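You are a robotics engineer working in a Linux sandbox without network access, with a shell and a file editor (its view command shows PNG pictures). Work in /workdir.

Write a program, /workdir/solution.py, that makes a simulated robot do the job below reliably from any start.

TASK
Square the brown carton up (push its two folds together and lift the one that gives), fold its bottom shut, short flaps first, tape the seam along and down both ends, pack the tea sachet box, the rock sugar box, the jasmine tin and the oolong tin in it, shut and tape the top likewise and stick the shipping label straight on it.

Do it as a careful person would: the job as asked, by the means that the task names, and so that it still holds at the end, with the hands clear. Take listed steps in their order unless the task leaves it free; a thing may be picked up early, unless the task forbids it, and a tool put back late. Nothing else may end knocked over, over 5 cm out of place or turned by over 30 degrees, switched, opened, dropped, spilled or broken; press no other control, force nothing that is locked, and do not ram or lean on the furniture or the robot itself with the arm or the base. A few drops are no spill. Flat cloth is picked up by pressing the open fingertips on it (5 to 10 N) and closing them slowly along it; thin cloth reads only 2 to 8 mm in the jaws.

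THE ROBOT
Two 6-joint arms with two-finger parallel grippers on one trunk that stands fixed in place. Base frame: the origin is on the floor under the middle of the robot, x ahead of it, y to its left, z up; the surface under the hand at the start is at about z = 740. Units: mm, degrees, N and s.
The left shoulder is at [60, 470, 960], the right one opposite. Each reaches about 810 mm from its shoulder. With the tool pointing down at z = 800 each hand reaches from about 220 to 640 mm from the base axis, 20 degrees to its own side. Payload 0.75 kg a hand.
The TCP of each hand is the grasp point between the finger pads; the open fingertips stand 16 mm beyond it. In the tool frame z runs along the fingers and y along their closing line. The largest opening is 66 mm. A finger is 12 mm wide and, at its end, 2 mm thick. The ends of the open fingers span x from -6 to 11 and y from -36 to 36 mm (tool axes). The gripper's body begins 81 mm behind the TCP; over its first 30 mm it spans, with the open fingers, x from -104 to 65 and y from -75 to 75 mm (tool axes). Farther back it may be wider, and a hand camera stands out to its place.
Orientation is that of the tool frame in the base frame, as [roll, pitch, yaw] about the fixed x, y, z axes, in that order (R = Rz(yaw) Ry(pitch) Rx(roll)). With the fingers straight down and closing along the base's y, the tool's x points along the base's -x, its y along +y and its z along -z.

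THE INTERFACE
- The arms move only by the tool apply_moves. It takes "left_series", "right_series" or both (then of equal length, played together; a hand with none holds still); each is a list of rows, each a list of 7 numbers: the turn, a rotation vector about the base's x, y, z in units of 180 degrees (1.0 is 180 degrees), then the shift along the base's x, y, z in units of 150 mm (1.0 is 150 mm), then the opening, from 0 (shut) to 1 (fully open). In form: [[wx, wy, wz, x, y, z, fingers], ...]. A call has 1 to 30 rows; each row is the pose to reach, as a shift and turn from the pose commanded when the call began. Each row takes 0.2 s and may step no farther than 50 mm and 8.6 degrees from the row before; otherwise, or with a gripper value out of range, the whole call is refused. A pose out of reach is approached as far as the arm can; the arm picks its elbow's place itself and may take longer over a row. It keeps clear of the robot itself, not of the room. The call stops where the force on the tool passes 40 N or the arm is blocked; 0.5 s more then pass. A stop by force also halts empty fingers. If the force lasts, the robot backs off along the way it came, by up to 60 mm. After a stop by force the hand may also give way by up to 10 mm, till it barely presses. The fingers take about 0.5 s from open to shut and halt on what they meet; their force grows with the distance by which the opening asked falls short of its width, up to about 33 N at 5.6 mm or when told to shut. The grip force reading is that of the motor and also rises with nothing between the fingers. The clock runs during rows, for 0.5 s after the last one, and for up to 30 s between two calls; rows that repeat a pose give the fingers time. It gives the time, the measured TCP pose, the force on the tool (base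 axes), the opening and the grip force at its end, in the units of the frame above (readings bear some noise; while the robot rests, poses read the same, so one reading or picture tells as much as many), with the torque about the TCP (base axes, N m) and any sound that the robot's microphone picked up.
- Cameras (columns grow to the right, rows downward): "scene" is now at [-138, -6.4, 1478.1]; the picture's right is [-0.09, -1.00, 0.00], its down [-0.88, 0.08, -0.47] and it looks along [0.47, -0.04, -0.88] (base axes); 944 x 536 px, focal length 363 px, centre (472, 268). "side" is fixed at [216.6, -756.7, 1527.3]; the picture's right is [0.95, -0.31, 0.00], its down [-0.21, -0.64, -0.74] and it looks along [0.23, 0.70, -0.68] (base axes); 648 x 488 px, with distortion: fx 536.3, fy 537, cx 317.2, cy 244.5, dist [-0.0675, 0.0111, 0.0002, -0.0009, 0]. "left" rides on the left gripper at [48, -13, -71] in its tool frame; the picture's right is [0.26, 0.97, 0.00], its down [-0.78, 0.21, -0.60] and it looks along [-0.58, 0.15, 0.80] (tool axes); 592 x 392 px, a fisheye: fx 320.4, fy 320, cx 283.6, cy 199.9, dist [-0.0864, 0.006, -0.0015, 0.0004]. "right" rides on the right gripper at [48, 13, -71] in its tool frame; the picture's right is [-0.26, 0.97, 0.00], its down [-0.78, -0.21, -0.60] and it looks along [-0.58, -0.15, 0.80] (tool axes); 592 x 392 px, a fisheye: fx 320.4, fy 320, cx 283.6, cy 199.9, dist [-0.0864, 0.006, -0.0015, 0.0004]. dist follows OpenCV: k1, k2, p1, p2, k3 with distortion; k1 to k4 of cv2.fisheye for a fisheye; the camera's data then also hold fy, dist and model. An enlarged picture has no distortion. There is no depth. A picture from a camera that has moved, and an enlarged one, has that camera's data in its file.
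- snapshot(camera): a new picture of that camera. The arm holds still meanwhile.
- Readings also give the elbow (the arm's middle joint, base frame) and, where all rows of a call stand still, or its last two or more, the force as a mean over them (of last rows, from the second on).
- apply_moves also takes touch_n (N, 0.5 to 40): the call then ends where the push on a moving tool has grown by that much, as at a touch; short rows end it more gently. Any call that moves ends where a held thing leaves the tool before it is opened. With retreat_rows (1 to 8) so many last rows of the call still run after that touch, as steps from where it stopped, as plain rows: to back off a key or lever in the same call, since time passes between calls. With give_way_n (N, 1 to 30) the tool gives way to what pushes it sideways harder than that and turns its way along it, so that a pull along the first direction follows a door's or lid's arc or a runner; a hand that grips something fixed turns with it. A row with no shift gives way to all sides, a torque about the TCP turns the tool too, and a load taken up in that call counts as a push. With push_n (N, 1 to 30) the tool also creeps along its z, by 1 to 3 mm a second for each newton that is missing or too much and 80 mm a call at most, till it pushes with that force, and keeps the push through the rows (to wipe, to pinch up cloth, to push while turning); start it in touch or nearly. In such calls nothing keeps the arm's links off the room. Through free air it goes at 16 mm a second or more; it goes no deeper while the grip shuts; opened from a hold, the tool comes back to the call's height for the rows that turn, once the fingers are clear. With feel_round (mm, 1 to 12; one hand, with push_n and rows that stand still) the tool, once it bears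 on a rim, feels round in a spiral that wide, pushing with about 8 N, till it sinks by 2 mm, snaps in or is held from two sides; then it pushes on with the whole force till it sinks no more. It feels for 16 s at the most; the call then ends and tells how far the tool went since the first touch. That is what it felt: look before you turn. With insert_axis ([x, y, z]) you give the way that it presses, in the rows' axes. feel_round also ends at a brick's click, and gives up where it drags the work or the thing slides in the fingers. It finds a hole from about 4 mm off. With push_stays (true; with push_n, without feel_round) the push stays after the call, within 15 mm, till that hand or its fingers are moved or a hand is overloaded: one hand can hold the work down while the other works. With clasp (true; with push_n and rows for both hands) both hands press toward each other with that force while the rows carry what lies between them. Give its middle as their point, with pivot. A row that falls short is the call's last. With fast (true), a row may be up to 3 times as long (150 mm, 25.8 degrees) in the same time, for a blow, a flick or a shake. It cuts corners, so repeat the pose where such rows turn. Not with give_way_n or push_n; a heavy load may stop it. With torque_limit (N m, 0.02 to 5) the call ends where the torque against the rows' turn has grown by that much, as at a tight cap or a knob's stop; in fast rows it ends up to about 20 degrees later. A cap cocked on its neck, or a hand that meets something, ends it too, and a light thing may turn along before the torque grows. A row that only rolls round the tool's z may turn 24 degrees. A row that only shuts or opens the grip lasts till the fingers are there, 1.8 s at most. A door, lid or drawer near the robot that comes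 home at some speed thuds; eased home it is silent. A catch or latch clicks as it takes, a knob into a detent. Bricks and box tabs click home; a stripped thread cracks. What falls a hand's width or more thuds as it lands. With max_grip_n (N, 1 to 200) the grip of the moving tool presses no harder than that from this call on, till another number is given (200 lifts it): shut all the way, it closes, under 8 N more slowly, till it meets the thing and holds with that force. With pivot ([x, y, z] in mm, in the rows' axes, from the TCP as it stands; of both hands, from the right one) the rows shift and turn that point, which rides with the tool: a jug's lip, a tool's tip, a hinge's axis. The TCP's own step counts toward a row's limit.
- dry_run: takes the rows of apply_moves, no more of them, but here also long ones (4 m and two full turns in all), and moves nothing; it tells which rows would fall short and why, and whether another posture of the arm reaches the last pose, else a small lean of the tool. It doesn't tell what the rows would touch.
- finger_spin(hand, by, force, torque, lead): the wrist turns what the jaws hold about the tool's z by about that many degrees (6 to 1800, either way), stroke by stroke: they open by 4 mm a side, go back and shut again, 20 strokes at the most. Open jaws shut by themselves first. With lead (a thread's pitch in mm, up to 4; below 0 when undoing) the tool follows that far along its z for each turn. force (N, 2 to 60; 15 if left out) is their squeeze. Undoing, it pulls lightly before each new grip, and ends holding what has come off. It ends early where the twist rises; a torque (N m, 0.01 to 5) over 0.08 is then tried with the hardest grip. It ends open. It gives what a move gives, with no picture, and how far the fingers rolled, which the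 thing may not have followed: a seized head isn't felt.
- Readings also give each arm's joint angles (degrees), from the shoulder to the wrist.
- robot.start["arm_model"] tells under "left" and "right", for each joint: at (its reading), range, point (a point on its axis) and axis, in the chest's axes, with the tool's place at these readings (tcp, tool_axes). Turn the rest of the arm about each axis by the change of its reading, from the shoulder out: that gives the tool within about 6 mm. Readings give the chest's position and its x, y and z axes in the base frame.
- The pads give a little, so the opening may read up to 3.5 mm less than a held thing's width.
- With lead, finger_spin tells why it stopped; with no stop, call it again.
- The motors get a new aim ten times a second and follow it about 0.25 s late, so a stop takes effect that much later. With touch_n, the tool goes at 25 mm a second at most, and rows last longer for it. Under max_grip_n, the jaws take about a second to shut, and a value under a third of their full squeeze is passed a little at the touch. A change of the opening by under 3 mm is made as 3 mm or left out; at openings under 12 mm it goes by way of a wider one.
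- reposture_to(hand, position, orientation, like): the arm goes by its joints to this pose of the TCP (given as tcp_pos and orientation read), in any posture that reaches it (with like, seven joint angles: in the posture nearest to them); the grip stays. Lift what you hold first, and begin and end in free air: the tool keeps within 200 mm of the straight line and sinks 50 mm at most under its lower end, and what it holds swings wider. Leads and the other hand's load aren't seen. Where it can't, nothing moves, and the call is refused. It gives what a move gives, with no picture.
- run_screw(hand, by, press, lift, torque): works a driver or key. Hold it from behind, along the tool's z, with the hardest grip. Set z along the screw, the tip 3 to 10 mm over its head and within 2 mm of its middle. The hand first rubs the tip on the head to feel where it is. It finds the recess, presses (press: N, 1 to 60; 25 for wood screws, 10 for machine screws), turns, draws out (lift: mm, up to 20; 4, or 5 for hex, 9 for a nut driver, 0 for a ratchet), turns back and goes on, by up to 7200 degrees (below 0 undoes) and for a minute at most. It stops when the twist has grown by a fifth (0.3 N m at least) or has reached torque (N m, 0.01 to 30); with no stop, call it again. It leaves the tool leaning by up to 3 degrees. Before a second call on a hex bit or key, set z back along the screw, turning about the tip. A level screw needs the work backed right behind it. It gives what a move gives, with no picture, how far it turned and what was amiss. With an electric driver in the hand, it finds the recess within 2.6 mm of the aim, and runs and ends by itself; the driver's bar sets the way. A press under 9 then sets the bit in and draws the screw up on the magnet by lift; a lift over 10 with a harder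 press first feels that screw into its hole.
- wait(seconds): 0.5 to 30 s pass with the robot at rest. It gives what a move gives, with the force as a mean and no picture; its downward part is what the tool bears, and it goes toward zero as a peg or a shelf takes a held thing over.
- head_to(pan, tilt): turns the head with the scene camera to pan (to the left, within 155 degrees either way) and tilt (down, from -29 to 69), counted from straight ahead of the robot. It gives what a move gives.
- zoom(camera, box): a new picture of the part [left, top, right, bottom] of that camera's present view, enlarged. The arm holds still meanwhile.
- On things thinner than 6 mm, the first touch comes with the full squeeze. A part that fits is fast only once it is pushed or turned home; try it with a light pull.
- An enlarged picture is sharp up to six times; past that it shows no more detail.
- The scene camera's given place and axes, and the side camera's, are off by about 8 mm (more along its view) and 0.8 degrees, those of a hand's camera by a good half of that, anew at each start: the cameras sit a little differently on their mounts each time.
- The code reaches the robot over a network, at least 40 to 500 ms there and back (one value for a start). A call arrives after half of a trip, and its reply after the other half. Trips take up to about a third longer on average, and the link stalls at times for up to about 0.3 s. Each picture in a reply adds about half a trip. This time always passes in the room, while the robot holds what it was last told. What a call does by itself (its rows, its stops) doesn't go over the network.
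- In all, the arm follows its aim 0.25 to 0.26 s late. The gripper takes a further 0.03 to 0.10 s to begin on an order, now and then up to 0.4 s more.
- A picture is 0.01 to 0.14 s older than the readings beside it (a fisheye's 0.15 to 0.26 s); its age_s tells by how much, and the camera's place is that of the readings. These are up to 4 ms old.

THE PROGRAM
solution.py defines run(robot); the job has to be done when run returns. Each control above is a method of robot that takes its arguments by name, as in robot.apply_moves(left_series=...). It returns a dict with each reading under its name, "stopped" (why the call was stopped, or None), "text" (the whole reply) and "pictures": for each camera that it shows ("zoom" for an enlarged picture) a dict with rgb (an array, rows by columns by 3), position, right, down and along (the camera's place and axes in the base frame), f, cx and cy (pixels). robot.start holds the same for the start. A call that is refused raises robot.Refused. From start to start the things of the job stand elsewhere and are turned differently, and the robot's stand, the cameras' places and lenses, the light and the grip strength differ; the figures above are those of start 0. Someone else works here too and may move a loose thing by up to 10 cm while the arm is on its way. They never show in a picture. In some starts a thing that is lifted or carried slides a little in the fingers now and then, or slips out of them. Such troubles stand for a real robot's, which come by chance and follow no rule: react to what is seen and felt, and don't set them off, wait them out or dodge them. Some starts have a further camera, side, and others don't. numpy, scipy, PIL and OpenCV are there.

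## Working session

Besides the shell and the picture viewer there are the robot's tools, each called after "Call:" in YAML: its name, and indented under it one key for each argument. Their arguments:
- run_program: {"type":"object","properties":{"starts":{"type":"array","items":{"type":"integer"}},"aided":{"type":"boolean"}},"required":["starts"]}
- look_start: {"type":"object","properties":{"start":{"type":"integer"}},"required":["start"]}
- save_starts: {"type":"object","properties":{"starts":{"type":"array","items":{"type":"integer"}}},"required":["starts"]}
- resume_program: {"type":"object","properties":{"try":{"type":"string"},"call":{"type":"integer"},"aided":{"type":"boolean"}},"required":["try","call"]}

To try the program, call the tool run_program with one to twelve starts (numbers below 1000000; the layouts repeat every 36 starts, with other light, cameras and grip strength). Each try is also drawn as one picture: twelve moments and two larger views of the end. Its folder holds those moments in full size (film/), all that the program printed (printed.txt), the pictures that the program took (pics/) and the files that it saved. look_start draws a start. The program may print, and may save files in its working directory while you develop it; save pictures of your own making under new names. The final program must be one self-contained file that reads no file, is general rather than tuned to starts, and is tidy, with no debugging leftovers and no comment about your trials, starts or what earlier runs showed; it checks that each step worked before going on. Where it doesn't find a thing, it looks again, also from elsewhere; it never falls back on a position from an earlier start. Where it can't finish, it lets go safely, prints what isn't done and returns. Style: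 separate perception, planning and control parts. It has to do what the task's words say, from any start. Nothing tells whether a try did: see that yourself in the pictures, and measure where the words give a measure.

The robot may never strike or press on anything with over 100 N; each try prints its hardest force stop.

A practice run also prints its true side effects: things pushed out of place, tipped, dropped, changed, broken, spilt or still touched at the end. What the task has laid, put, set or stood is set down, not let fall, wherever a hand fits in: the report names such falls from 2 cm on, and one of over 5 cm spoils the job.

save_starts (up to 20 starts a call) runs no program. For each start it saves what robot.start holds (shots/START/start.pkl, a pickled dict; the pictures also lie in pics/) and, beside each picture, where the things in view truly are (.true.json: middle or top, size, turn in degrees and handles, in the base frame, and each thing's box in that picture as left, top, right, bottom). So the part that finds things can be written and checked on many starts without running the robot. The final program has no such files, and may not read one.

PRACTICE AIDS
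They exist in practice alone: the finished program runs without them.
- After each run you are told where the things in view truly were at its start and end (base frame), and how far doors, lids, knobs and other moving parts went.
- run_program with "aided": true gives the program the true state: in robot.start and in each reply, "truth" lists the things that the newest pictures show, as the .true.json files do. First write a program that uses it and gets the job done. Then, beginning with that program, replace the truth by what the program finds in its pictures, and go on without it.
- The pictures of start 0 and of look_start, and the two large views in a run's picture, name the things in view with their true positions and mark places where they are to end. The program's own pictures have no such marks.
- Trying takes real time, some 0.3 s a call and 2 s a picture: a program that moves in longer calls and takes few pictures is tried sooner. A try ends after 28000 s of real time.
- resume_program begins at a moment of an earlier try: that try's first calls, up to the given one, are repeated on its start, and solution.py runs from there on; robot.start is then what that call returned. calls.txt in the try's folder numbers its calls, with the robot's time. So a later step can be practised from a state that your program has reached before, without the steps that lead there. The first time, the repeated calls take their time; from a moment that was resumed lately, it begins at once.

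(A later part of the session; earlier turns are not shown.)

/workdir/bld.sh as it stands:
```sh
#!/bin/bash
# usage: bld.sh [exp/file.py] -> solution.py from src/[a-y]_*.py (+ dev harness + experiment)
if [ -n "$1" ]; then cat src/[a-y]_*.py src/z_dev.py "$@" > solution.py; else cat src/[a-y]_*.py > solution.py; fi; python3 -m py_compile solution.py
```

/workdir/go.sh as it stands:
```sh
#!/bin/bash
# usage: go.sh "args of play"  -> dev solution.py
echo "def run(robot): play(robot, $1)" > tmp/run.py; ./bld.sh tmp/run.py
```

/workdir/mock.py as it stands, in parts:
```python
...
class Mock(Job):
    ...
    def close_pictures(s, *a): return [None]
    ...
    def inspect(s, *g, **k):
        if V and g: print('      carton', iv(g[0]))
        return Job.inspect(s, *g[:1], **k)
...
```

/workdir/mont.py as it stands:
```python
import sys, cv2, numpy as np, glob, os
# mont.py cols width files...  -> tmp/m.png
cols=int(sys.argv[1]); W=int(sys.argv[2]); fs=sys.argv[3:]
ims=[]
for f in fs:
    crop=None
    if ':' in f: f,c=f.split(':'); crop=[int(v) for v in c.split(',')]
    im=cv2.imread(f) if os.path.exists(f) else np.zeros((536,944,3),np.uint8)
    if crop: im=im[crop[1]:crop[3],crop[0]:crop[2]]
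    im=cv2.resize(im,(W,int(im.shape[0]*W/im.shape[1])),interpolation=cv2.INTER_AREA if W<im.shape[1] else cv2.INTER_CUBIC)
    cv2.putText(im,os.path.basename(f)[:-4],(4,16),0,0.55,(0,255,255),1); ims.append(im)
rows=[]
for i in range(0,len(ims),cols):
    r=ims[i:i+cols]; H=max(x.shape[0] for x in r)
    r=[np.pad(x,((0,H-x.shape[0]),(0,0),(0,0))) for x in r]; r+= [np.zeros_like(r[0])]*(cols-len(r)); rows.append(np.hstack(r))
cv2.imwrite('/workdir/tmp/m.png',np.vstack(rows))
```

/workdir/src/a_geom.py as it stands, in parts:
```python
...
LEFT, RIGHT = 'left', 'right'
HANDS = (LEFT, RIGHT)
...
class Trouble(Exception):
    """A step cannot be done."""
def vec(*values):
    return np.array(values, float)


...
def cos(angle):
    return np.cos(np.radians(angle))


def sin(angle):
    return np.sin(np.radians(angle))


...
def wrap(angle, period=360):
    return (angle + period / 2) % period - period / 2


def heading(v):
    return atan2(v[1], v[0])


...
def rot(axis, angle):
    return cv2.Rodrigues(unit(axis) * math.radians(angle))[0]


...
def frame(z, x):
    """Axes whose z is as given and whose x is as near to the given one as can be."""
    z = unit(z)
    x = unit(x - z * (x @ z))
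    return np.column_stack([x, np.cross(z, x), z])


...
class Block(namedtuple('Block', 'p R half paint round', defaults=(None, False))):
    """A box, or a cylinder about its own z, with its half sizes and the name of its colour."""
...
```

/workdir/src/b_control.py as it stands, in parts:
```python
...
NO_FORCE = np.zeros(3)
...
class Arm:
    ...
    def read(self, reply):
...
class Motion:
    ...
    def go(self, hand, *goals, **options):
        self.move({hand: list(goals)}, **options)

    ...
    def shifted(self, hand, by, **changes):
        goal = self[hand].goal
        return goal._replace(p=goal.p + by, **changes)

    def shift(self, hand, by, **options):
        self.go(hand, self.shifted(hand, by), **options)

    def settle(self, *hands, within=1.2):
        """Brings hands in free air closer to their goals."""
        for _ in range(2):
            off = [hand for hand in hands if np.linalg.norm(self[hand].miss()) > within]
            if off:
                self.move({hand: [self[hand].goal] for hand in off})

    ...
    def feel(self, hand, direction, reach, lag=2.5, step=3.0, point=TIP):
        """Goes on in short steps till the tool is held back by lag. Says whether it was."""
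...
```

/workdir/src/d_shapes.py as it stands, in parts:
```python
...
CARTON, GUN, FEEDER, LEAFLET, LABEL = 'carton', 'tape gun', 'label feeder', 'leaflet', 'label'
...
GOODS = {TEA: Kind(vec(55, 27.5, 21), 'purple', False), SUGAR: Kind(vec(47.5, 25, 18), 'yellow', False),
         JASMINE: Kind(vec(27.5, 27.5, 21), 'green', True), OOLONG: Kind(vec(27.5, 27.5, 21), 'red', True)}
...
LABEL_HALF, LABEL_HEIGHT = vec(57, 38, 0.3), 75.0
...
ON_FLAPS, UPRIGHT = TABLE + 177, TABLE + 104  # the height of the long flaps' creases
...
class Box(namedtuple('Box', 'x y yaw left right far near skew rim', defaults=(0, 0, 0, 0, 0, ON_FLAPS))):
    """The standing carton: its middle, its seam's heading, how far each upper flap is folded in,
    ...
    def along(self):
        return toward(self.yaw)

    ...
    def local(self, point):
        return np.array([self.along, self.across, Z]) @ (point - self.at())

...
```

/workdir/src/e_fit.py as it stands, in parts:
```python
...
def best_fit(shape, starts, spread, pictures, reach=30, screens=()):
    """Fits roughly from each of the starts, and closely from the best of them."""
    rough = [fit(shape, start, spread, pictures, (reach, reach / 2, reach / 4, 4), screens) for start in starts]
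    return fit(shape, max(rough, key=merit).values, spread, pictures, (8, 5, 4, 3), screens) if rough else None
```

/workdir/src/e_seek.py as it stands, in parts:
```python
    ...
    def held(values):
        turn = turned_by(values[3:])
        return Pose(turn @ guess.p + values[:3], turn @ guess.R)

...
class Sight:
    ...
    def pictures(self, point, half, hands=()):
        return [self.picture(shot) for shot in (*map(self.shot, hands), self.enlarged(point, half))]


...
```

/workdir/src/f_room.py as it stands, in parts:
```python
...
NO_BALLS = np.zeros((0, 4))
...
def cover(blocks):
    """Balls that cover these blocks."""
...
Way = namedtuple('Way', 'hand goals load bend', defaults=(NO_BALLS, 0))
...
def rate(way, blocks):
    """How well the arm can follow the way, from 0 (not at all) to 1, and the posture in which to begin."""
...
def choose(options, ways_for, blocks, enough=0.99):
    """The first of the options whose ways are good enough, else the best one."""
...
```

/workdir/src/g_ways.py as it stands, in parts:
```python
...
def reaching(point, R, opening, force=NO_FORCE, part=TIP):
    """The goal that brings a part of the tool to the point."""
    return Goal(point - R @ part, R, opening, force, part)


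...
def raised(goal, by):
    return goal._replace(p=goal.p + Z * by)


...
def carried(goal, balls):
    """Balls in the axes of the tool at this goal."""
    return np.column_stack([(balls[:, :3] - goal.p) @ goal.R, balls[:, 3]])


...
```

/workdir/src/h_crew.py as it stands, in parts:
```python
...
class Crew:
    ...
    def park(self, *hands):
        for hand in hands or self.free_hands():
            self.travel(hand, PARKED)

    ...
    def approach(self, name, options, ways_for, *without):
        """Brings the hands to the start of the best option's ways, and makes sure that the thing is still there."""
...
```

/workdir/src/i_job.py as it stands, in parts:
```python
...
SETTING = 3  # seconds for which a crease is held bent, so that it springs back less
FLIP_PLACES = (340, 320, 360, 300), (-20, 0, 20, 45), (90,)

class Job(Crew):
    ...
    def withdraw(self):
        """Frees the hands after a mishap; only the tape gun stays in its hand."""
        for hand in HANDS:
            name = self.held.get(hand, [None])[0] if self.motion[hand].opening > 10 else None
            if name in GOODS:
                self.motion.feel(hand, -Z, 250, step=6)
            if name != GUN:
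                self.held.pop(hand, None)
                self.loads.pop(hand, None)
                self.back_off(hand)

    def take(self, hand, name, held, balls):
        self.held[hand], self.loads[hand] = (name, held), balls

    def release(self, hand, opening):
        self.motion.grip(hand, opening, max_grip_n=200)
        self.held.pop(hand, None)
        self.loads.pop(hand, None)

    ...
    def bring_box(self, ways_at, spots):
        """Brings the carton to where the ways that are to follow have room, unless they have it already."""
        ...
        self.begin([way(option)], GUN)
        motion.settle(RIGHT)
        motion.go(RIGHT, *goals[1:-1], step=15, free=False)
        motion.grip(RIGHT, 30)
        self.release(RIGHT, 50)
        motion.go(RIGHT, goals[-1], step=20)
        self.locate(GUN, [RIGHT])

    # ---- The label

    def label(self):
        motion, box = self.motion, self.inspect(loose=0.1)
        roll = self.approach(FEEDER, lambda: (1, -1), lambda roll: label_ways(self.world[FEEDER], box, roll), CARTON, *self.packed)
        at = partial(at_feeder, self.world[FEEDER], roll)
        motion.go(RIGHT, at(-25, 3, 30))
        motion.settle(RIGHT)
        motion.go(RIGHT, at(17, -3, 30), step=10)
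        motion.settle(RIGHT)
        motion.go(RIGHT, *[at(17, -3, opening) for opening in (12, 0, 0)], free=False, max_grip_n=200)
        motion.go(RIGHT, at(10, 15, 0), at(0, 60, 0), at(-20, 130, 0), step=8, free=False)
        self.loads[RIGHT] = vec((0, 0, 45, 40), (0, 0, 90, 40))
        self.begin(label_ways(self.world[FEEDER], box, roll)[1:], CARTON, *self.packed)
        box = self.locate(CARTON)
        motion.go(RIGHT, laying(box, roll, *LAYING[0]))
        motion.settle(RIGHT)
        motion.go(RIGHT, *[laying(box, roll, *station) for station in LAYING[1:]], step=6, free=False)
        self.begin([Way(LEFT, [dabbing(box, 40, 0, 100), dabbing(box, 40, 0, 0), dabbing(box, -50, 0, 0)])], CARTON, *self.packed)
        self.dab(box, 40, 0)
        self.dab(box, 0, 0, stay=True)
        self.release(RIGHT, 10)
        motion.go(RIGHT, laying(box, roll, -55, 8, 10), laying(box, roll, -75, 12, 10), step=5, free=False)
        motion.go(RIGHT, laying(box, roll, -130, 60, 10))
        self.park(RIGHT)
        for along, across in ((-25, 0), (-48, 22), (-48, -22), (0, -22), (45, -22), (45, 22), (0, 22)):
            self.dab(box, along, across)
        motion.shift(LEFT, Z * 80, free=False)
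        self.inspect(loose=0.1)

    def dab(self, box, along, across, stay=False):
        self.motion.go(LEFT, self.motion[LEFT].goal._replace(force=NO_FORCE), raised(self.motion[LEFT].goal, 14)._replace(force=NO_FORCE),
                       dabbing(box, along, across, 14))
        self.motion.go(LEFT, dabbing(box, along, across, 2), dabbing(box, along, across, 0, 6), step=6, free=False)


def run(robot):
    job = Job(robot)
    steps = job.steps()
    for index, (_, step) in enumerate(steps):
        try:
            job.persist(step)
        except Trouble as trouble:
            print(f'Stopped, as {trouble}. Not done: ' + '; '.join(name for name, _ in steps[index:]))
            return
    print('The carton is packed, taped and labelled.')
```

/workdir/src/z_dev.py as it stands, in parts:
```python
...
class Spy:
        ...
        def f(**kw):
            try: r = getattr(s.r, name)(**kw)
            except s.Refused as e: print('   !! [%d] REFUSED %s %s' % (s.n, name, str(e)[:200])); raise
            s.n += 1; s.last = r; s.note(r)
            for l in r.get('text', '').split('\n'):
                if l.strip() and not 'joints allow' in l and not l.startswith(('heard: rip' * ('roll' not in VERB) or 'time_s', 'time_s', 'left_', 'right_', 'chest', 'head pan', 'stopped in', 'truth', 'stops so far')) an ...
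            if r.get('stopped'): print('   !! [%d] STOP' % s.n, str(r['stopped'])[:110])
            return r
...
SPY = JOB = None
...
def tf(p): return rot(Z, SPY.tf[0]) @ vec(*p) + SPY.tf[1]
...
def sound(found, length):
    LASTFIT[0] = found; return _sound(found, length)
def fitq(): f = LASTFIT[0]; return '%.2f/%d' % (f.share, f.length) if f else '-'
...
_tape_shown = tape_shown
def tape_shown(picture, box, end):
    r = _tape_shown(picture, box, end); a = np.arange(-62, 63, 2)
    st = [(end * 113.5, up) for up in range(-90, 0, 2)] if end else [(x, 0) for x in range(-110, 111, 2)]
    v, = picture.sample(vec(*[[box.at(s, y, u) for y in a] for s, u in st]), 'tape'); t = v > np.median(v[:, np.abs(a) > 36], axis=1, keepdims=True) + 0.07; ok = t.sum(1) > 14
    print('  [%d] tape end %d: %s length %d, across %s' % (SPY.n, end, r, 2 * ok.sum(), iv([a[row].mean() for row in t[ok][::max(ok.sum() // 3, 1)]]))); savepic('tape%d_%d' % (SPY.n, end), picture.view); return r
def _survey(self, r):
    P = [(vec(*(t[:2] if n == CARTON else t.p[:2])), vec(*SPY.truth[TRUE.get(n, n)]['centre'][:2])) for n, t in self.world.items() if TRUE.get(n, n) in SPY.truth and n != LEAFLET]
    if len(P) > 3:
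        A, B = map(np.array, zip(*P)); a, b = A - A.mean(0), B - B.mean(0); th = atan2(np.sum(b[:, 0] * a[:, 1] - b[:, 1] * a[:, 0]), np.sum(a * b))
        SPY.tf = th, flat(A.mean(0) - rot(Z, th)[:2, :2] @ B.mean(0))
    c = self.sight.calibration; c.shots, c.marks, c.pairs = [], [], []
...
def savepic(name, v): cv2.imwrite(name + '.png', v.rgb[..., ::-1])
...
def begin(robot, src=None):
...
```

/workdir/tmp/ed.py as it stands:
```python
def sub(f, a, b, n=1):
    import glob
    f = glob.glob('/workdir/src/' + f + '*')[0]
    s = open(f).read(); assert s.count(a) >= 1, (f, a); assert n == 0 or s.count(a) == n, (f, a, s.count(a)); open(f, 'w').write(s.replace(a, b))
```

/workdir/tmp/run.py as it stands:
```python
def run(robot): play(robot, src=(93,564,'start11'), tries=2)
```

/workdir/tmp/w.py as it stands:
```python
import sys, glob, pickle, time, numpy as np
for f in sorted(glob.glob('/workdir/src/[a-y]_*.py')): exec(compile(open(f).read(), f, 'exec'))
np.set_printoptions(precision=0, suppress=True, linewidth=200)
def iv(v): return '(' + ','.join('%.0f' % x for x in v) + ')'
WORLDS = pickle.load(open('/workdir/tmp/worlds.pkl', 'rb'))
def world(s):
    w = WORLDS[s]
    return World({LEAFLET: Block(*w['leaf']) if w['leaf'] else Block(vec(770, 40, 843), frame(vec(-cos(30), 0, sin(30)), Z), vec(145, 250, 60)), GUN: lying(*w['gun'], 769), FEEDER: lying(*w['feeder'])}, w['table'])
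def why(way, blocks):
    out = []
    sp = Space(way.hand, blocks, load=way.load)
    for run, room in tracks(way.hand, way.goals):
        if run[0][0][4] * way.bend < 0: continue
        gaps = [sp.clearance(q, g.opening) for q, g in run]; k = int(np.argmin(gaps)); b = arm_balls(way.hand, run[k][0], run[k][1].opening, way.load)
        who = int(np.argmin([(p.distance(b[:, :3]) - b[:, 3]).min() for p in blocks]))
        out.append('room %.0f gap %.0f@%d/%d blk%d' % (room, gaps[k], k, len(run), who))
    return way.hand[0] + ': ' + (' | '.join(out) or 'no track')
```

```bash
cd /workdir && python3 mont.py 3 520 runs/077_start31/a0.png runs/077_start31/a1.png runs/077_start31/a2.png runs/077_start31/a3.png runs/077_start31/r0.png runs/077_start31/lf.png; ls runs/076*/; cat runs/076*/log.txt | cut -c1-200 | tail -12; cat src/e_fit.py
```

```text
a0.json
a0.png
a1.json
a1.png
calls.txt
ck522.pkl
ck536.pkl
film
film.png
log.txt
pics
printed.txt
r0.json
r0.png
r1.json
r1.png
r2.json
r2.png
r3.json
r3.png
r4.json
r4.png
r5.json
r5.png
solution.py
[517] down roller (-462,-234,-75) axis t-7 z56 F (-0,1,-1) held (62,-16,7) (-3,12,-1) LF (1,-1,-1)  
1 [ 34.9  18.  111.4  88.4 -40.4  29. ] 10.932031076642758
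-1 [  34.9   18.   111.4   88.4  -40.4 -151. ] 10.932031076642758
[522] pre tip (574,-295,819) w29.9 F (-2,-1,1) label (654,-313,815) [76.0, 114.0, 0.0] y-103 t0 [814.0, 816.0] 
{'name': 'red tape gun', 'centre': [401.0, -397.0, 769.0], 'size': [307.0, 125.0, 58.0], 'yaw': -21.0, 'tilt': 0, 'foot_top_z': [740.0, 798.0], 'handles': [[308.0, -380.0, 769.0]]}
== checkpoint 522 
[526] in tip (616,-304,816) w29.9 F (0,-1,-2) label (654,-313,815) [76.0, 114.0, 0.0] y-103 t0 [814.0, 816.0] 
[528] shut tip (617,-304,821) w1.6 F (-10,-3,15) label (655,-314,821) [76.0, 114.0, 0.0] y-103 t0 [815.0, 826.0] 
[530] up1 tip (608,-302,830) w0.2 F (3,2,-3) label (645,-312,826) [76.0, 114.0, 0.0] y-103 t5 [815.0, 837.0] 
[532] up2 tip (598,-300,875) w0.0 F (4,2,-3) label (626,-307,848) [76.0, 114.0, 0.0] y-103 t39 [815.0, 882.0] 
[535] up3 tip (578,-296,944) w0.2 F (3,2,-1) label (605,-303,916) [76.0, 114.0, 0.0] y-103 t41 [881.0, 952.0] 
== checkpoint 536 


# ======================================================================================
# Perception: fitting shapes to pictures
# ======================================================================================

# The least and the greatest hue, saturation and brightness, where the table is white.
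PAINTS = {'card': ((18, 0.25, 0.15), (39, 0.9, 9)), 'orange': ((20, 0.58, 0.2), (37, 1, 9)),
          'yellow': ((38, 0.42, 0.3), (58, 1, 9)), 'green': ((95, 0.22, 0.15), (165, 1, 9)),
          'purple': ((265, 0.22, 0.1), (325, 1, 9)), 'red': ((-15, 0.42, 0.2), (15, 1, 9)),
          'dark': ((-99, 0, 0), (999, 0.33, 0.45)), 'white': ((-99, 0, 0.62), (999, 0.17, 9))}
WORKTOP = vec(*[(x, y, TABLE) for x in range(230, 750, 12) for y in range(-600, 400, 12)])

Outline = namedtuple('Outline', 'part own points normals inner')
Fit = namedtuple('Fit', 'values share length')  # the share of the outline in view that was found, and its length


def table_colour(view):
    pixels = view.project(WORKTOP)
    colours = view.rgb[tuple(pixels[view.shows(pixels)].astype(int).T[::-1])].astype(float)
    if len(colours) < 100:
        return None
    return np.median(colours[colours.min(axis=1) >= np.percentile(colours.min(axis=1), 70)], axis=0)


class Picture:
    """A view whose pixels are sorted by colour."""

    def __init__(self, view, white):
        self.view = view
        rgb = (cv2.GaussianBlur(view.rgb, (0, 0), 0.7) / white).astype(np.float32)
        self.hsv = cv2.cvtColor(rgb, cv2.COLOR_RGB2HSV)
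        self.hsv[..., 0] -= 360 * (self.hsv[..., 0] > 335)
        self.layers = {name: cv2.inRange(self.hsv, *limits).astype(np.float32) / 255 for name, limits in PAINTS.items()}
        brush = np.ones((int(2.5 * view.focal[0] / max(view.position[2] - TABLE, 250)) * 2 + 1,) * 2)
        card = cv2.morphologyEx(self.layers['card'], cv2.MORPH_OPEN, brush)
        print_or_shade = ((self.hsv[..., 1] > 0.25) | (self.hsv[..., 2] < 0.42)) * (1 - card)
        for paint in ('purple', 'green'):
            solid = cv2.morphologyEx(self.layers[paint], cv2.MORPH_OPEN, np.ones((3, 3)))
            self.layers[paint] = np.maximum(solid, cv2.dilate(solid, brush, iterations=3) * print_or_shade)
        for kind in GOODS.values():
            self.layers[kind.paint] = cv2.morphologyEx(self.layers[kind.paint], cv2.MORPH_CLOSE, brush)
        self.layers['dark'] *= 1 - np.max([self.layers[name] for name in ('card', 'green', 'purple')], axis=0)
        self.layers['shade'] = np.log(self.hsv[..., 2] + 0.05)
        self.layers['tape'] = np.log(rgb + 0.02) @ vec(1.5, -1, 0)  # tape is redder or brighter than card
        self.layers['seen'] = np.ones_like(self.layers['shade'])

    def sample(self, points, *layers):
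        pixels = self.view.project(points)
        return [ndimage.map_coordinates(self.layers[name], [pixels[..., 1], pixels[..., 0]], order=1) for name in layers]

    def patches(self, paint, height, least):
        """The middles of this paint's patches, taken to be at that height, that cover at least so many mm²."""
        mask = cv2.morphologyEx(self.layers[paint].astype(np.uint8), cv2.MORPH_CLOSE, np.ones((3, 3)))
        _, _, stats, middles = cv2.connectedComponentsWithStats(mask)
        points = self.view.on_level(middles, height)
        areas = stats[:, 4] * (np.linalg.norm(points - self.view.position, axis=1) / self.view.focal[0]) ** 2
        return [points[k] for k in np.argsort(-areas) if k and areas[k] > least]


def outline(blocks, eye, screens=(), only=None, spacing=5):
    """Points on the painted blocks' outlines that the eye can see, with outward normals across the line of sight."""
    found = []
    for index, part in enumerate(blocks):
        corners = part.corners()
        local = (corners - eye) @ frame(part.p - eye, vec(0.3, 1, 0.1))
        if part.paint is None or only not in (None, index) or local[:, 2].min() < 5:
            continue
        ring = corners[cv2.convexHull((local[:, :2] / local[:, 2:]).astype(np.float32), returnPoints=False)[:, 0]]
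        sides = np.roll(ring, -1, axis=0) - ring
        lengths = np.linalg.norm(sides, axis=1)
        side, rest = np.divmod(np.interp(np.arange(spacing / 2, lengths.sum(), spacing),
                                         np.r_[0, np.cumsum(lengths)], np.arange(len(ring) + 1)), 1)
        points = ring[side.astype(int)] + sides[side.astype(int)] * rest[:, None]
        normals = np.cross(sides[side.astype(int)], points - eye)
        normals /= np.linalg.norm(normals, axis=1, keepdims=True)
        hidden, inner = np.zeros((2, len(points)), bool)
        for other in [*blocks[:index], *blocks[index + 1:], *screens]:
            hidden |= other.hides(points + normals * 1.5, eye)
            if other.paint == part.paint:
                inner |= other.hides(2 * (points + normals * 3) - eye, eye)
        columns = np.full(len(points), index), (points - part.p) @ part.R / part.half, points, normals, inner
        found.append([column[~hidden] for column in columns])
    return Outline(*map(np.concatenate, zip(*found))) if found else None


def edges_near(line, blocks, picture, reach):
    """For each point of an outline: how far out the best edge lies, how clear it is, and whether the spot is in view."""
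    step = max(reach / 12, 0.4)
    count, width = int(reach / step), max(int(3.5 / step), 4)
    offsets = (np.arange(-count - width, count + width) + 0.5) * step
    probes = line.points[:, None] + line.normals[:, None] * offsets[:, None]
    paints = np.array([blocks[index].paint for index in line.part])
    seen, dark, shade, *layers = picture.sample(probes, 'seen', 'dark', 'shade', *np.unique(paints))
    paint = np.array(layers)[np.unique(paints, return_inverse=True)[1], np.arange(len(paints))]
    blind = np.maximum(1 - seen, dark * ~np.isin(paints, ('dark', 'white'))[:, None])

    def sides(values, size):
        sums = np.pad(np.cumsum(values, axis=1), ((0, 0), (1, 0)))
        middle = np.arange(width, width + 2 * count + 1)
        return (sums[:, middle] - sums[:, middle - size]) / size, (sums[:, middle + size] - sums[:, middle]) / size

    inside, outside = sides(paint, width)
    contrast = np.abs(np.subtract(*sides(shade, max(int(1.6 / step), 1))))
    clear = np.where(line.inner[:, None], inside * contrast / (contrast + 0.06), inside - outside)
    clear *= np.maximum(*sides(blind, width)) < 0.4
    places = np.arange(-count, count + 1) * step
    best = (clear * (1 - 0.3 * (places / reach) ** 2)).argmax(axis=1)
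    middle = slice(width + count - 3, width + count + 3)
    return places[best], clear[np.arange(len(best)), best], blind[:, middle].mean(axis=1) < 0.3


def fit(shape, start, spread, pictures, reaches=(16, 10, 6, 4, 3), screens=()):
    """The values, each within about its spread of start, for which the blocks of shape(values) match the pictures."""
    start, spread = vec(*start), vec(*spread)
    values = start.copy()
    for reach in reaches:
        blocks = shape(values)
        nudged = [shape(values + step) for step in np.eye(len(values)) * 0.1]
        places, axes = np.array([[b.p for b in s] for s in nudged]), np.array([[b.R * b.half for b in s] for s in nudged])
        rows = [np.zeros((0, len(values) + 4))]
        for picture in pictures:
            line = outline(blocks, picture.view.position, screens)
            if line is None or not len(line.part):
                continue
            moved = places[:, line.part] + np.einsum('vnij,nj->vni', axes[:, line.part], line.own) - line.points
            grain = np.linalg.norm(line.points - picture.view.position, axis=1) / picture.view.focal[0]
            rows.append(np.column_stack([np.einsum('vni,ni->nv', moved, line.normals) / 0.1, 0.15 / (1 + grain ** 2),
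                                         *edges_near(line, blocks, picture, reach)]))
        rows = np.vstack(rows)
        slopes, (trust, misses, clear, in_view) = rows[:, :-4], rows[:, -4:].T
        change = np.zeros(len(values))
        for scale in (1, 0.6, 0.35, 0.35):
            weights = trust * (clear > 0.4) * clear / (1 + ((misses - slopes @ change) / (scale * reach)) ** 2) ** 2
            change = np.linalg.solve(slopes.T @ (slopes * weights[:, None]) + np.diag(spread ** -2),
                                     slopes.T @ (weights * misses) + (start - values) / spread ** 2)
        values += change
    matched = ((clear > 0.4) & (np.abs(misses - slopes @ change) < 2.5)).sum()
    return Fit(values, matched / max(((in_view > 0) | (clear > 0.4)).sum(), 1), 5 * matched)


def agreement(blocks, pictures):
    """How well these blocks match the pictures just as they are."""
    return fit(lambda _: blocks, [0], [1], pictures, (4,))


def merit(found):
    return found.share ** 2 * found.length


def best_fit(shape, starts, spread, pictures, reach=30, screens=()):
    """Fits roughly from each of the starts, and closely from the best of them."""
    rough = [fit(shape, start, spread, pictures, (reach, reach / 2, reach / 4, 4), screens) for start in starts]
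    return fit(shape, max(rough, key=merit).values, spread, pictures, (8, 5, 4, 3), screens) if rough else None
```

View /workdir/tmp/m.png

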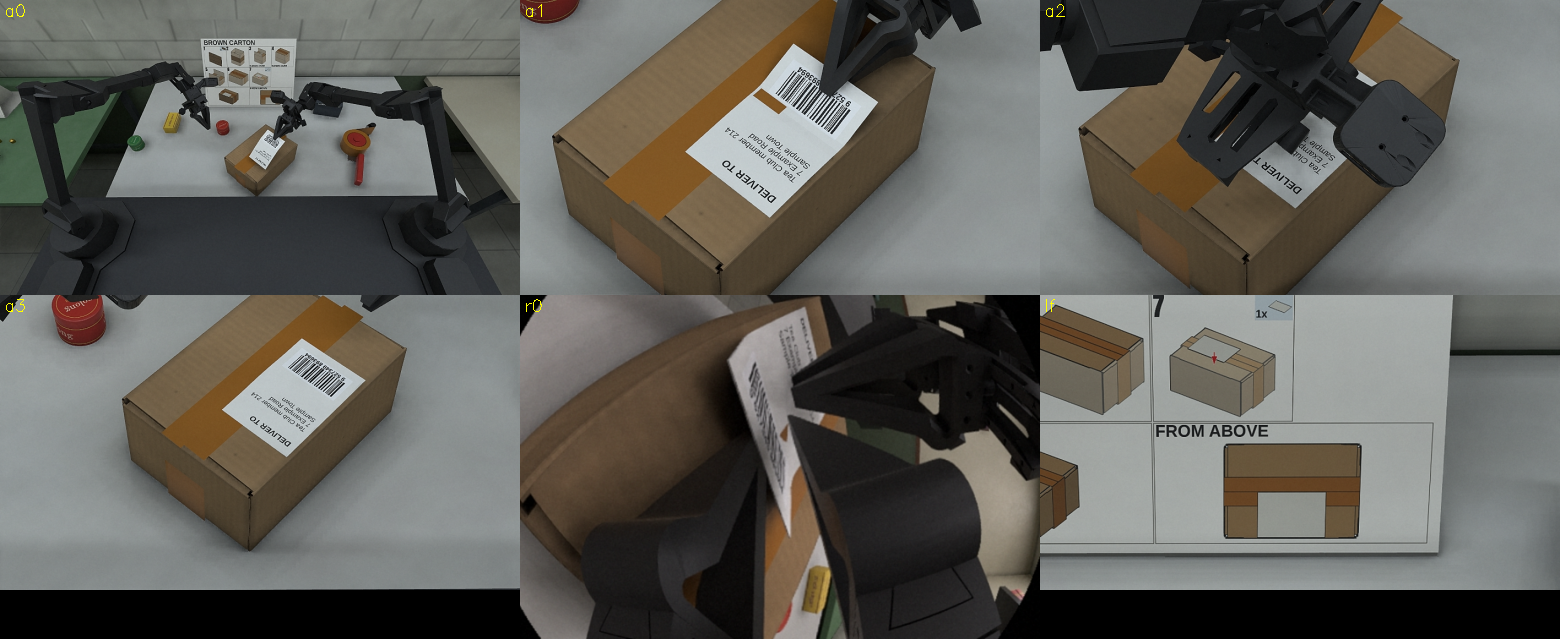

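```bash
cd /workdir && cat tmp/ed.py && cat src/a_geom.py | sed -n 1,201p
```

```text
def sub(f, a, b, n=1):
    import glob
    f = glob.glob('/workdir/src/' + f + '*')[0]
    s = open(f).read(); assert s.count(a) >= 1, (f, a); assert n == 0 or s.count(a) == n, (f, a, s.count(a)); open(f, 'w').write(s.replace(a, b))
"""Erects, packs, tapes and labels a carton with two arms.

The parts are: geometry and the arm's model, control, perception, planning, and the job's steps.
Lengths are in mm, angles in degrees and forces in N, all in the robot's base frame.
"""
import copy
import itertools
import math
from collections import namedtuple
from functools import partial

import cv2
import numpy as np
from scipy import ndimage, optimize
from scipy.spatial.transform import Rotation


# ======================================================================================
# Geometry and the arm's model
# ======================================================================================

X, Y, Z = np.eye(3)
LEFT, RIGHT = 'left', 'right'
HANDS = (LEFT, RIGHT)
OUTWARD = {LEFT: 1, RIGHT: -1}
OTHER = {LEFT: RIGHT, RIGHT: LEFT}

TABLE = 740.0
PLATFORM_EDGE, PLATFORM_TOP = 165.0, 833.0

JOINT_LOW = np.array([-173, -102, 6, -173, -103, -173.0])
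JOINT_HIGH = np.array([173, 68, 174, 173, 124, 173.0])
UPPER_ARM, FOREARM, HAND_LENGTH = np.array([60.0, 0, 300]), 300.0, 199.7
FULL_OPENING = 66.0
TIP = np.array([0, 0, 16.0])
TOE = np.array([-6, 0, 16.0])    # the fingertips' corner on their straight side
HEEL = np.array([6, 0, 16.0])    # and on their tapered side


class Trouble(Exception):
    """A step cannot be done."""


def vec(*values):
    return np.array(values, float)


def unit(v):
    return v / math.sqrt(v @ v)


def flat(v):
    return vec(v[0], v[1], 0)


def at_height(p, z):
    return vec(p[0], p[1], z)


def cos(angle):
    return np.cos(np.radians(angle))


def sin(angle):
    return np.sin(np.radians(angle))


def tan(angle):
    return np.tan(np.radians(angle))


def atan2(y, x):
    return np.degrees(np.arctan2(y, x))


def wrap(angle, period=360):
    return (angle + period / 2) % period - period / 2


def heading(v):
    return atan2(v[1], v[0])


def toward(angle):
    return vec(cos(angle), sin(angle), 0)


def rot(axis, angle):
    return cv2.Rodrigues(unit(axis) * math.radians(angle))[0]


def turn_of(R):
    """The rotation vector of R, in degrees."""
    return np.degrees(Rotation.from_matrix(R).as_rotvec())


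def turned_by(v):
    return cv2.Rodrigues(np.radians(v))[0]


def frame(z, x):
    """Axes whose z is as given and whose x is as near to the given one as can be."""
    z = unit(z)
    x = unit(x - z * (x @ z))
    return np.column_stack([x, np.cross(z, x), z])


class Pose(namedtuple('Pose', 'p R')):
    """A position and a set of axes."""

    def at(self, *point):
        return self.p + self.R @ vec(*point)

    def place(self, part):
        """Where a part is that is given in this pose's own axes."""
        return part._replace(p=self.at(*part.p), R=self.R @ part.R)

    def inverse(self):
        return Pose(-self.p @ self.R, self.R.T)


CUBE = vec(*[(x, y, z) for x in (-1, 1) for y in (-1, 1) for z in (-1, 1)])
DRUM = vec(*[(cos(angle), sin(angle), z) for angle in range(0, 360, 15) for z in (-1, 1)])


class Block(namedtuple('Block', 'p R half paint round', defaults=(None, False))):
    """A box, or a cylinder about its own z, with its half sizes and the name of its colour."""

    def corners(self):
        return self.p + ((DRUM if self.round else CUBE) * self.half) @ self.R.T

    def distance(self, points):
        beyond = np.abs((points - self.p) @ self.R)
        radial = np.hypot(beyond[..., :1], beyond[..., 1:2]) * X + beyond * Z
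        beyond = np.where(self.round, radial, beyond) - self.half
        return np.linalg.norm(np.maximum(beyond, 0), axis=-1) + np.minimum(beyond.max(axis=-1), 0)

    def hides(self, points, eye):
        """Which of the points lie behind this block, seen from the eye."""
        origin, rays = (eye - self.p) @ self.R, (points - eye) @ self.R + 1e-9
        half = self.half * (vec(0.9, 0.9, 1) if self.round else 1) - 0.5
        a, b = (-half - origin) / rays, (half - origin) / rays
        enter, leave = np.minimum(a, b).max(axis=1), np.maximum(a, b).min(axis=1)
        return (enter < leave) & (enter > 0) & (enter < 1)


def block(low, high, paint=None, round=False):
    low, high = vec(*low), vec(*high)
    return Block((low + high) / 2, np.eye(3), np.abs(high - low) / 2, paint, round)


def stacked(blocks):
    """One block that stands for many, and gives a row of distances for each."""
    p, R, half, _, round = map(np.array, zip(*blocks))
    return Block(p[:, None], R, half[:, None], None, round[:, None, None])


DOWN = frame(-Z, -X)
WRIST_TO_TOOL = frame(X, -Z)


def shoulder(hand):
    return vec(60, 470 * OUTWARD[hand], 960)


def arm_chain(hand, q):
    """For joint angles q: a point on each joint's axis, the axes, and the tool's position and axes."""
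    s = -OUTWARD[hand]
    waist = rot(Z, s * q[0])
    elbow = shoulder(hand) + waist @ rot(Y, q[1]) @ UPPER_ARM
    forearm = waist @ rot(Y, q[1] + q[2] - 90)
    wrist = elbow + forearm[:, 0] * FOREARM
    bent = forearm @ rot(X, s * q[3]) @ rot(Y, q[4])
    R = bent @ rot(X, s * q[5]) @ WRIST_TO_TOOL
    points = np.array([shoulder(hand), shoulder(hand), elbow, wrist, wrist, wrist])
    axes = np.array([s * Z, waist[:, 1], waist[:, 1], s * forearm[:, 0], bent[:, 1], s * bent[:, 0]])
    return points, axes, wrist + R[:, 2] * HAND_LENGTH, R


def postures(hand, p, R):
    """All joint angles within range that put the tool at this pose."""
    s = -OUTWARD[hand]
    w = p - R[:, 2] * HAND_LENGTH - shoulder(hand)
    out, span, upper = np.hypot(w[0], w[1]), np.linalg.norm(w), np.linalg.norm(UPPER_ARM)
    if not 80 < span < upper + FOREARM - 2:
        return []
    lean = atan2(out, w[2]) - np.degrees(np.arccos((upper ** 2 + span ** 2 - FOREARM ** 2) / (2 * upper * span)))
    lift = lean - atan2(UPPER_ARM[0], UPPER_ARM[2])
    pitch = atan2(upper * cos(lean) - w[2], out - upper * sin(lean))
    M = (rot(Z, heading(w)) @ rot(Y, pitch)).T @ R @ WRIST_TO_TOOL.T
    bend = np.degrees(np.arccos(np.clip(M[0, 0], -1, 1)))
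    twist, roll = atan2(M[1, 0], -M[2, 0]), atan2(M[0, 1], M[0, 2])
    arm = (s * heading(w), lift, pitch + 90 - lift)
    both = (vec(*arm, s * twist, bend, s * roll), vec(*arm, s * wrap(twist + 180), -bend, s * wrap(roll + 180)))
    return [q for q in both if (q >= JOINT_LOW).all() and (q <= JOINT_HIGH).all()]


def next_posture(hand, p, R, q, jump=40):
    """The posture for this pose that follows on from q, or None."""
    near = [n for n in postures(hand, p, R) if np.abs(n - q).max() < jump]
    return min(near, key=lambda n: np.abs(n - q).max()) if near else None
```

```bash
cd /workdir && cat > tmp/e1.py <<'E'
exec(open('tmp/ed.py').read())
s = open('src/g_ways.py').read()
s = s[:s.index('# ---- The label\n')] + '''# ---- The label

LABEL_ACROSS = -36  # the label's place beside the seam
LAYING = (-21, 75), (-21, 56), (-27, 42), (-33, 28), (-38, 14), (-40, 6)  # the fingertips, along and up
LEAVING_LABEL = (-55, 8), (-75, 12), (-130, 60)
DABS = (-25, 0), (-48, 22), (-48, -22), (0, -22), (45, -22), (45, 22), (0, 22)
LABEL_GRIPS = [(roll, skew) for skew in (0, 20, -20, 35, -35, 50, -50, 62, -62) for roll in (1, -1)]


def at_label(point, ahead, grip, opening):
    """The fingers round the end of a label that points ahead; the grip tells the hand's roll and how it is swung."""
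    roll, skew = grip
    return reaching(point, frame(ahead * cos(28) - Z * sin(28), np.cross(Z, ahead) * roll) @ rot(Y, skew * roll), opening)


def at_feeder(feeder, grip, inward, up, opening):
    """The fingertips inward of the label's free end and above it."""
    return at_label(feeder.at(inward - LABEL_HALF[0], 0, LABEL_HEIGHT + up), feeder.R[:, 0], grip, opening)


def laying(box, grip, along, up, opening=0):
    return at_label(box.at(along, LABEL_ACROSS, up), box.along, grip, opening)


def peeling_way(feeder, grip):
    return Way(RIGHT, [at_feeder(feeder, grip, *station, 30) for station in ((-40, 60), (-25, 3), (17, -3), (0, 60), (-20, 130))])


def laying_way(box, grip):
    return Way(RIGHT, [laying(box, grip, *station) for station in ((-21, 130), *LAYING, *LEAVING_LABEL)])


def label_on(box, along=-40, up=0, sag=0):
    """The label on the carton, or over it and sagging from fingertips at that station."""
    ahead = box.along * cos(sag) - Z * sin(sag)
    return Block(box.at(along, LABEL_ACROSS, up) + ahead * 41, frame(np.cross(box.across, ahead), ahead), LABEL_HALF, 'white')


def offset_against(box, wanted, found):
    """Where the carton has to be thought of, so that a label that is held askew comes to lie as wanted."""
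    turn = wrap(heading(wanted.R[:, 1]) - heading(found.R[:, 1]))
    x, y, _ = wanted.p + rot(Z, turn) @ (box.at() - found.p)
    return box._replace(x=x, y=y, yaw=box.yaw + turn)


def dabbing(box, along, across, up, force=0):
    return reaching(box.at(along, LABEL_ACROSS + across, up), frame(-box.along * sin(20) - Z * cos(20), box.across),
                    14, -Z * force)


def dabbing_way(box):
    return Way(LEFT, [dabbing(box, 40, 0, 100), dabbing(box, 40, 0, 0), dabbing(box, -50, 0, 0)])
'''
open('src/g_ways.py', 'w').write(s)
s = open('src/i_job.py').read()
s = s[:s.index('    # ---- The label\n')] + '''    # ---- The label

    def label(self):
        motion, box = self.motion, self.inspect(loose=0.1)
        if RIGHT in self.held or not self.label_shown(box):
            if RIGHT not in self.held:
                self.take_label()
            self.lay_label()
            box = self.world[CARTON]
        else:
            self.begin([dabbing_way(box)], CARTON, *self.packed)
            self.dab(box, (40, 0), (0, 0))
        self.dab(box, *DABS)
        motion.shift(LEFT, Z * 80)
        box = self.inspect(loose=0.1)
        label = self.label_shown(box)
        if not label or abs(wrap(heading(label.R[:, 0]) - box.yaw)) > 6:
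            raise Trouble('the label does not lie straight on the carton')

    def label_shown(self, box):
        return find_label(self.close_pictures(CARTON), label_on(box), 0.1)

    def take_label(self):
        feeder, blocks = self.world[FEEDER], self.world.blocks(FEEDER, CARTON, *self.packed)
        grips = [grip for grip in LABEL_GRIPS if rate(peeling_way(feeder, grip), blocks)[0] > 0.5] or LABEL_GRIPS
        if max(rate(laying_way(self.world[CARTON], grip), blocks)[0] for grip in grips) < 0.5:
            self.bring_box(lambda box: [laying_way(box, grips[0]), dabbing_way(box)], LABEL_PLACES)
        grip = self.approach(FEEDER, lambda: LABEL_GRIPS, lambda grip: [
            peeling_way(self.world[FEEDER], grip), laying_way(self.world[CARTON], grip)], CARTON, *self.packed)
        motion, at = self.motion, partial(at_feeder, self.world[FEEDER], grip)
        motion.go(RIGHT, at(-25, 3, 30))
        motion.settle(RIGHT)
        motion.go(RIGHT, at(17, -3, 30), step=10)
        motion.settle(RIGHT)
        motion.go(RIGHT, *[at(17, -3, opening) for opening in (12, 0, 0)], free=False, max_grip_n=200)
        self.take(RIGHT, LABEL, grip, carried(at(17, -3, 0), cover([label_from(self.world[FEEDER])])))
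        motion.go(RIGHT, at(10, 15, 0), at(0, 60, 0), at(-20, 130, 0), step=8, free=False)

    def lay_label(self):
        """Lets the label's free end down first; the left hand holds that while the right one lets go."""
        motion, grip = self.motion, self.held[RIGHT][1]
        self.approach(CARTON, lambda: [None], lambda _: [laying_way(self.world[CARTON], grip)], *self.packed)
        box = self.world[CARTON]
        motion.go(RIGHT, laying(box, grip, *LAYING[0]))
        motion.settle(RIGHT)
        wanted = label_on(box, *LAYING[0], 35)
        found = find_label(self.close_pictures(CARTON), wanted, 8)
        self.held.pop(RIGHT)
        self.loads[RIGHT] = NO_BALLS
        if found is None:
            raise Trouble('the label is not in the hand')
        aim = offset_against(box, wanted, found)
        motion.go(RIGHT, laying(aim, grip, *LAYING[0]), step=6)
        motion.go(RIGHT, *[laying(aim, grip, *station) for station in LAYING[1:]], step=6, free=False)
        self.begin([dabbing_way(box)], CARTON, *self.packed)
        self.dab(box, (40, 0), (0, 0))
        self.release(RIGHT, 10)
        motion.go(RIGHT, *[laying(aim, grip, *station, 10) for station in LEAVING_LABEL], step=8, free=False)
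        self.park(RIGHT)

    def dab(self, box, *spots):
        """Presses on these spots of the label in turn, as wiping would push the carton along."""
        for spot in spots:
            lifted = raised(self.motion[LEFT].goal, 14)._replace(force=NO_FORCE)
            self.motion.go(LEFT, lifted, dabbing(box, *spot, 14))
            self.motion.go(LEFT, dabbing(box, *spot, 2), dabbing(box, *spot, 0, 6), step=6, free=False)


''' + s[s.index('def run(robot):'):]
s = s.replace('''        self.take(RIGHT, LABEL, grip, carried(at(17, -3, 0), cover([label_from(self.world[FEEDER])])))''', '''        self.take(RIGHT, LABEL, grip, vec((0, 0, 45, 45), (0, 0, 80, 45)))''')
s = s.replace('''        motion.shift(LEFT, Z * 80)
        box = self.inspect(loose=0.1)
        label''', '''        motion.go(LEFT, motion.shifted(LEFT, Z * 80, force=NO_FORCE))
        box = self.inspect(loose=0.1)
        label''')
s = s.replace('''FLIP_PLACES = ''', '''LABEL_PLACES = (345, 365, 325), (-20, 0, -40, 20), (130, 115, 100, 85, 145)
FLIP_PLACES = ''')
s = s.replace('''only the tape gun stays in its hand."""
        for hand in HANDS:
            name = self.held.get(hand, [None])[0] if self.motion[hand].opening > 10 else None
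            if name in GOODS:
                self.motion.feel(hand, -Z, 250, step=6)
            if name != GUN:
''', '''only the tape gun and the label stay in theirs."""
        for hand in HANDS:
            name, filled = self.held.get(hand, [None])[0], self.motion[hand].opening > 10
            if name in GOODS and filled:
                self.motion.feel(hand, -Z, 250, step=6)
            if name != LABEL and not (name == GUN and filled):
''')
open('src/i_job.py', 'w').write(s)
sub('e_seek', '''def tape_shown(''', '''def find_label(pictures, guess, loose):
    """The label near its guessed pose; loose is how uncertain its sag is."""
    def shape(values):
        x, y, turn, sag = values
        end, swing = guess.p - guess.R[:, 0] * LABEL_HALF[0], rot(Z, turn) @ rot(guess.R[:, 1], sag)
        return [guess._replace(p=end + vec(x, y, 0) + swing @ (guess.p - end), R=swing @ guess.R)]

    found = best_fit(shape, [(0, 0, turn, 0) for turn in (0, -15, 15)], (15, 15, 15, loose), pictures, 24)
    return shape(found.values)[0] if sound(found, 120) else None


def tape_shown(''')
sub('z_dev', 'def _survey(', '''_find_label = find_label
def find_label(pictures, guess, loose):
    r = _find_label(pictures, guess, loose); t = SPY.truth.get('shipping label'); b = JOB.world[CARTON]; savepic('label%d' % SPY.n, pictures[-1].view)
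    print('  [%d] label %s %s | true %s' % (SPY.n, r and '%s y%.1f t%.0f' % (iv(b.local(r.p)), wrap(heading(r.R[:, 1]) - 90 - b.yaw), np.degrees(np.arccos(r.R[2, 2]))), fitq(), t and '%s y%.1f t%d' % (iv(b.local(tf(t['centre']))), wrap(t['yaw'] + SPY.tf[0] - b.yaw, 90), t['tilt']))); return r
def _survey(''')
E
python3 tmp/e1.py; cat > tmp/t1.py <<'E'
exec(open('tmp/w.py').read())
sk = (-62,-50,-35,-20,0,20,35,50,62)
def row(f): return ' '.join('%d%d' % tuple(min(9,10*f((r,k))) for r in (1,-1)) for k in sk)
for s in (2,7,8,9,18,29,30,32,13,6,12,21):
    w = world(s); f = w[FEEDER]
    print('%2d' % s, iv(f.p), '%3.0f' % heading(f.R[:,0]), row(lambda g: rate(peeling_way(f, g), w.blocks(FEEDER))[0]))
w = world(11)
for b in [(345,-20,142),(342,23,152),(385,45,150),(385,-60,135),(325,-60,150),(345,-20,130),(345,-20,115),(345,-20,100),(345,-20,85)]:
    b = Box(*b, 90,90,90,90, rim=UPRIGHT)
    print(iv(b[:3]), row(lambda g: rate(laying_way(b, g), w.blocks())[0]), '| %.1f' % rate(dabbing_way(b), w.blocks())[0])
print([ '%.0f' % heading(at_label(vec(0,0,0), X, (r,35), 0).R[:,2]) for r in (1,-1)], label_on(b).R[:,2])
E
OMP_NUM_THREADS=1 python3 tmp/t1.py
```

```text
 2 (482,-483,740)  -7 99 99 44 00 00 00 00 06 09
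 7 (535,-350,740)   0 99 99 99 99 22 00 22 00 00
 8 (559,-382,740)   5 99 99 99 99 22 44 99 04 00
 9 (437,-340,740)   2 99 99 99 11 00 00 00 00 00
18 (512,-322,740)  13 99 99 99 44 00 00 55 09 09
29 (711,-436,740)  10 66 99 99 99 24 00 00 00 00
30 (484,-384,740)  17 99 88 00 00 00 00 77 08 00
32 (439,-376,740)  -1 99 99 99 00 00 00 00 00 00
13 (571,-392,740)   2 99 99 99 99 55 66 99 04 00
 6 (568,-291,740)   4 69 99 99 99 99 99 99 09 06
12 (700,-229,740)  11 00 00 99 99 99 99 99 99 11
21 (716,-330,740)  29 99 99 99 66 99 99 88 00 00
(345,-20,142) 99 99 99 99 99 00 00 00 00 | 1.0
(342,23,152) 99 99 99 99 00 00 00 00 00 | 1.0
(385,45,150) 99 99 99 00 00 00 00 00 00 | 1.0
(385,-60,135) 99 99 99 99 99 00 00 00 00 | 0.0
(325,-60,150) 99 99 99 99 99 00 00 00 00 | 0.1
(345,-20,130) 99 99 99 99 99 97 00 00 00 | 1.0
(345,-20,115) 40 97 99 99 99 99 90 00 00 | 1.0
(345,-20,100) 10 00 33 99 99 99 99 90 00 | 1.0
(345,-20,85) 90 20 00 00 99 99 99 99 90 | 1.0
['38', '38'] [-0.  0.  1.]
```

```bash
cd /workdir && cat > tmp/e1.py <<'E'
exec(open('tmp/ed.py').read())
sub('g', "for skew in (0, 20, -20, 35, -35, 50, -50, 62, -62) for", "for skew in (-35, -50, -20, -62, 0, 20) for")
sub('i', '''        feeder, blocks = self.world[FEEDER], self.world.blocks(FEEDER, CARTON, *self.packed)
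        grips = [grip for grip in LABEL_GRIPS if rate(peeling_way(feeder, grip), blocks)[0] > 0.5] or LABEL_GRIPS
        if max(rate(laying_way(self.world[CARTON], grip), blocks)[0] for grip in grips) < 0.5:
            self.bring_box(lambda box: [laying_way(box, grips[0]), dabbing_way(box)], LABEL_PLACES)
''', '''        best = choose(LABEL_GRIPS, lambda grip: [peeling_way(self.world[FEEDER], grip)], self.world.blocks(FEEDER, CARTON))
        self.bring_box(lambda box: [laying_way(box, best), dabbing_way(box)], LABEL_PLACES)
''')
sub('i', "(130, 115, 100, 85, 145)", "(135, 147, 120, 105)")
E
python3 tmp/e1.py; ./go.sh "src=(96,1005,'start11'), verb='dab take_label lay_label', tries=1"
```

```text
(no output)
```

Call:
resume_program:
  try: "096_start11"
  call: 1005
  aided: true

```text
start 11: the program ran to its end; ended at 2889 s after 70 calls; force stops 0; side effects: none; picture: runs/097_start11/film.png
truly, at the start (base frame, mm): brown carton middle [380.0, 95.0, 742.0], turned -90.0 degrees; tea sachet box middle [389.0, 343.0, 761.0], turned 67.0 degrees; brown carton inside top [335.0, 95.0, 818.0], turned -90.0 degrees; rock sugar box middle [549.0, 137.0, 758.0], turned -98.0 degrees; jasmine tin middle [456.0, 461.0, 761.0], turned -125.0 degrees; oolong tin middle [347.0, 469.0, 761.0], turned 81.0 degrees; shipping label middle [535.0, -250.0, 815.0], turned -90.0 degrees; brown carton back bottom flap middle [291.0, -55.0, 751.0], turned to 0.0 degrees (shut 90.0, open 0.0); brown carton right bottom flap middle [295.0, -90.0, 744.0], turned to -0.0 degrees (shut 90.0, open 0.0); brown carton back wall middle [380.0, -55.0, 751.0], turned to 178.0 degrees (shut 90.0, open 0.0); brown carton front bottom flap middle [291.0,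 95.0, 742.0], turned to 0.0 degrees (shut 90.0, open 0.0); brown carton left bottom flap middle [295.0, 130.0, 748.0], turned to 0.0 degrees (shut 90.0, open 0.0); brown carton right wall middle [380.0, -90.0, 744.0], turned to 2.0 degrees (shut 90.0, open 0.0); brown carton left wall middle [380.0, 130.0, 748.0], turned to 2.0 degrees (shut 90.0, open 0.0); brown carton back top flap middle [469.0, -55.0, 751.0], turned to 0.0 degrees (shut 90.0, open 0.0); brown carton right top flap middle [465.0, -90.0, 744.0], turned to -0.0 degrees (shut 90.0, open 0.0)
truly, at the end (base frame, mm): brown carton middle [372.0, 93.0, 792.0], turned -29.0 degrees; tea sachet box middle [410.0, -11.0, 768.0], turned 63.0 degrees; brown carton inside top [335.0, 26.0, 748.0], turned -29.0 degrees; rock sugar box middle [270.0, 59.0, 765.0], turned 59.0 degrees; jasmine tin middle [328.0, -7.0, 764.0], turned -149.0 degrees; oolong tin middle [345.0, 51.0, 764.0], turned -132.0 degrees; shipping label middle [318.0, -8.0, 845.0], turned 61.0 degrees; red tape gun middle [410.0, -401.0, 769.0], turned 3.0 degrees
truly, parts that move: brown carton back bottom flap turns from 90 (shut) to 0 (open) degrees: 0 at the start, 0 to 90.6 on the way, 90 at the end; brown carton right bottom flap turns from 90 (shut) to 0 (open) degrees: -0 at the start, -0 to 96.1 on the way, 89.7 at the end; brown carton back wall turns from 90 (shut) to 0 (open) degrees: 178 at the start, 91.3 to 178 on the way, 91.4 at the end; brown carton front bottom flap turns from 90 (shut) to 0 (open) degrees: 0 at the start, 0 to 90.3 on the way, 90 at the end; brown carton left bottom flap turns from 90 (shut) to 0 (open) degrees: 0 at the start, 0 to 93.4 on the way, 89.7 at the end; brown carton right wall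 turns from 90 (shut) to 0 (open) degrees: 2 at the start, 2 to 88.7 on the way, 88.6 at the end; brown carton left wall turns from 90 (shut) to 0 (open) degrees: 2 at the start, 2 to 88.7 on the way, 88.6 at the end; brown carton back top flap turns from 90 (shut) to 0 (open) degrees: 0 at the start, -46 to 90.3 on the way, 90.3 at the end
```

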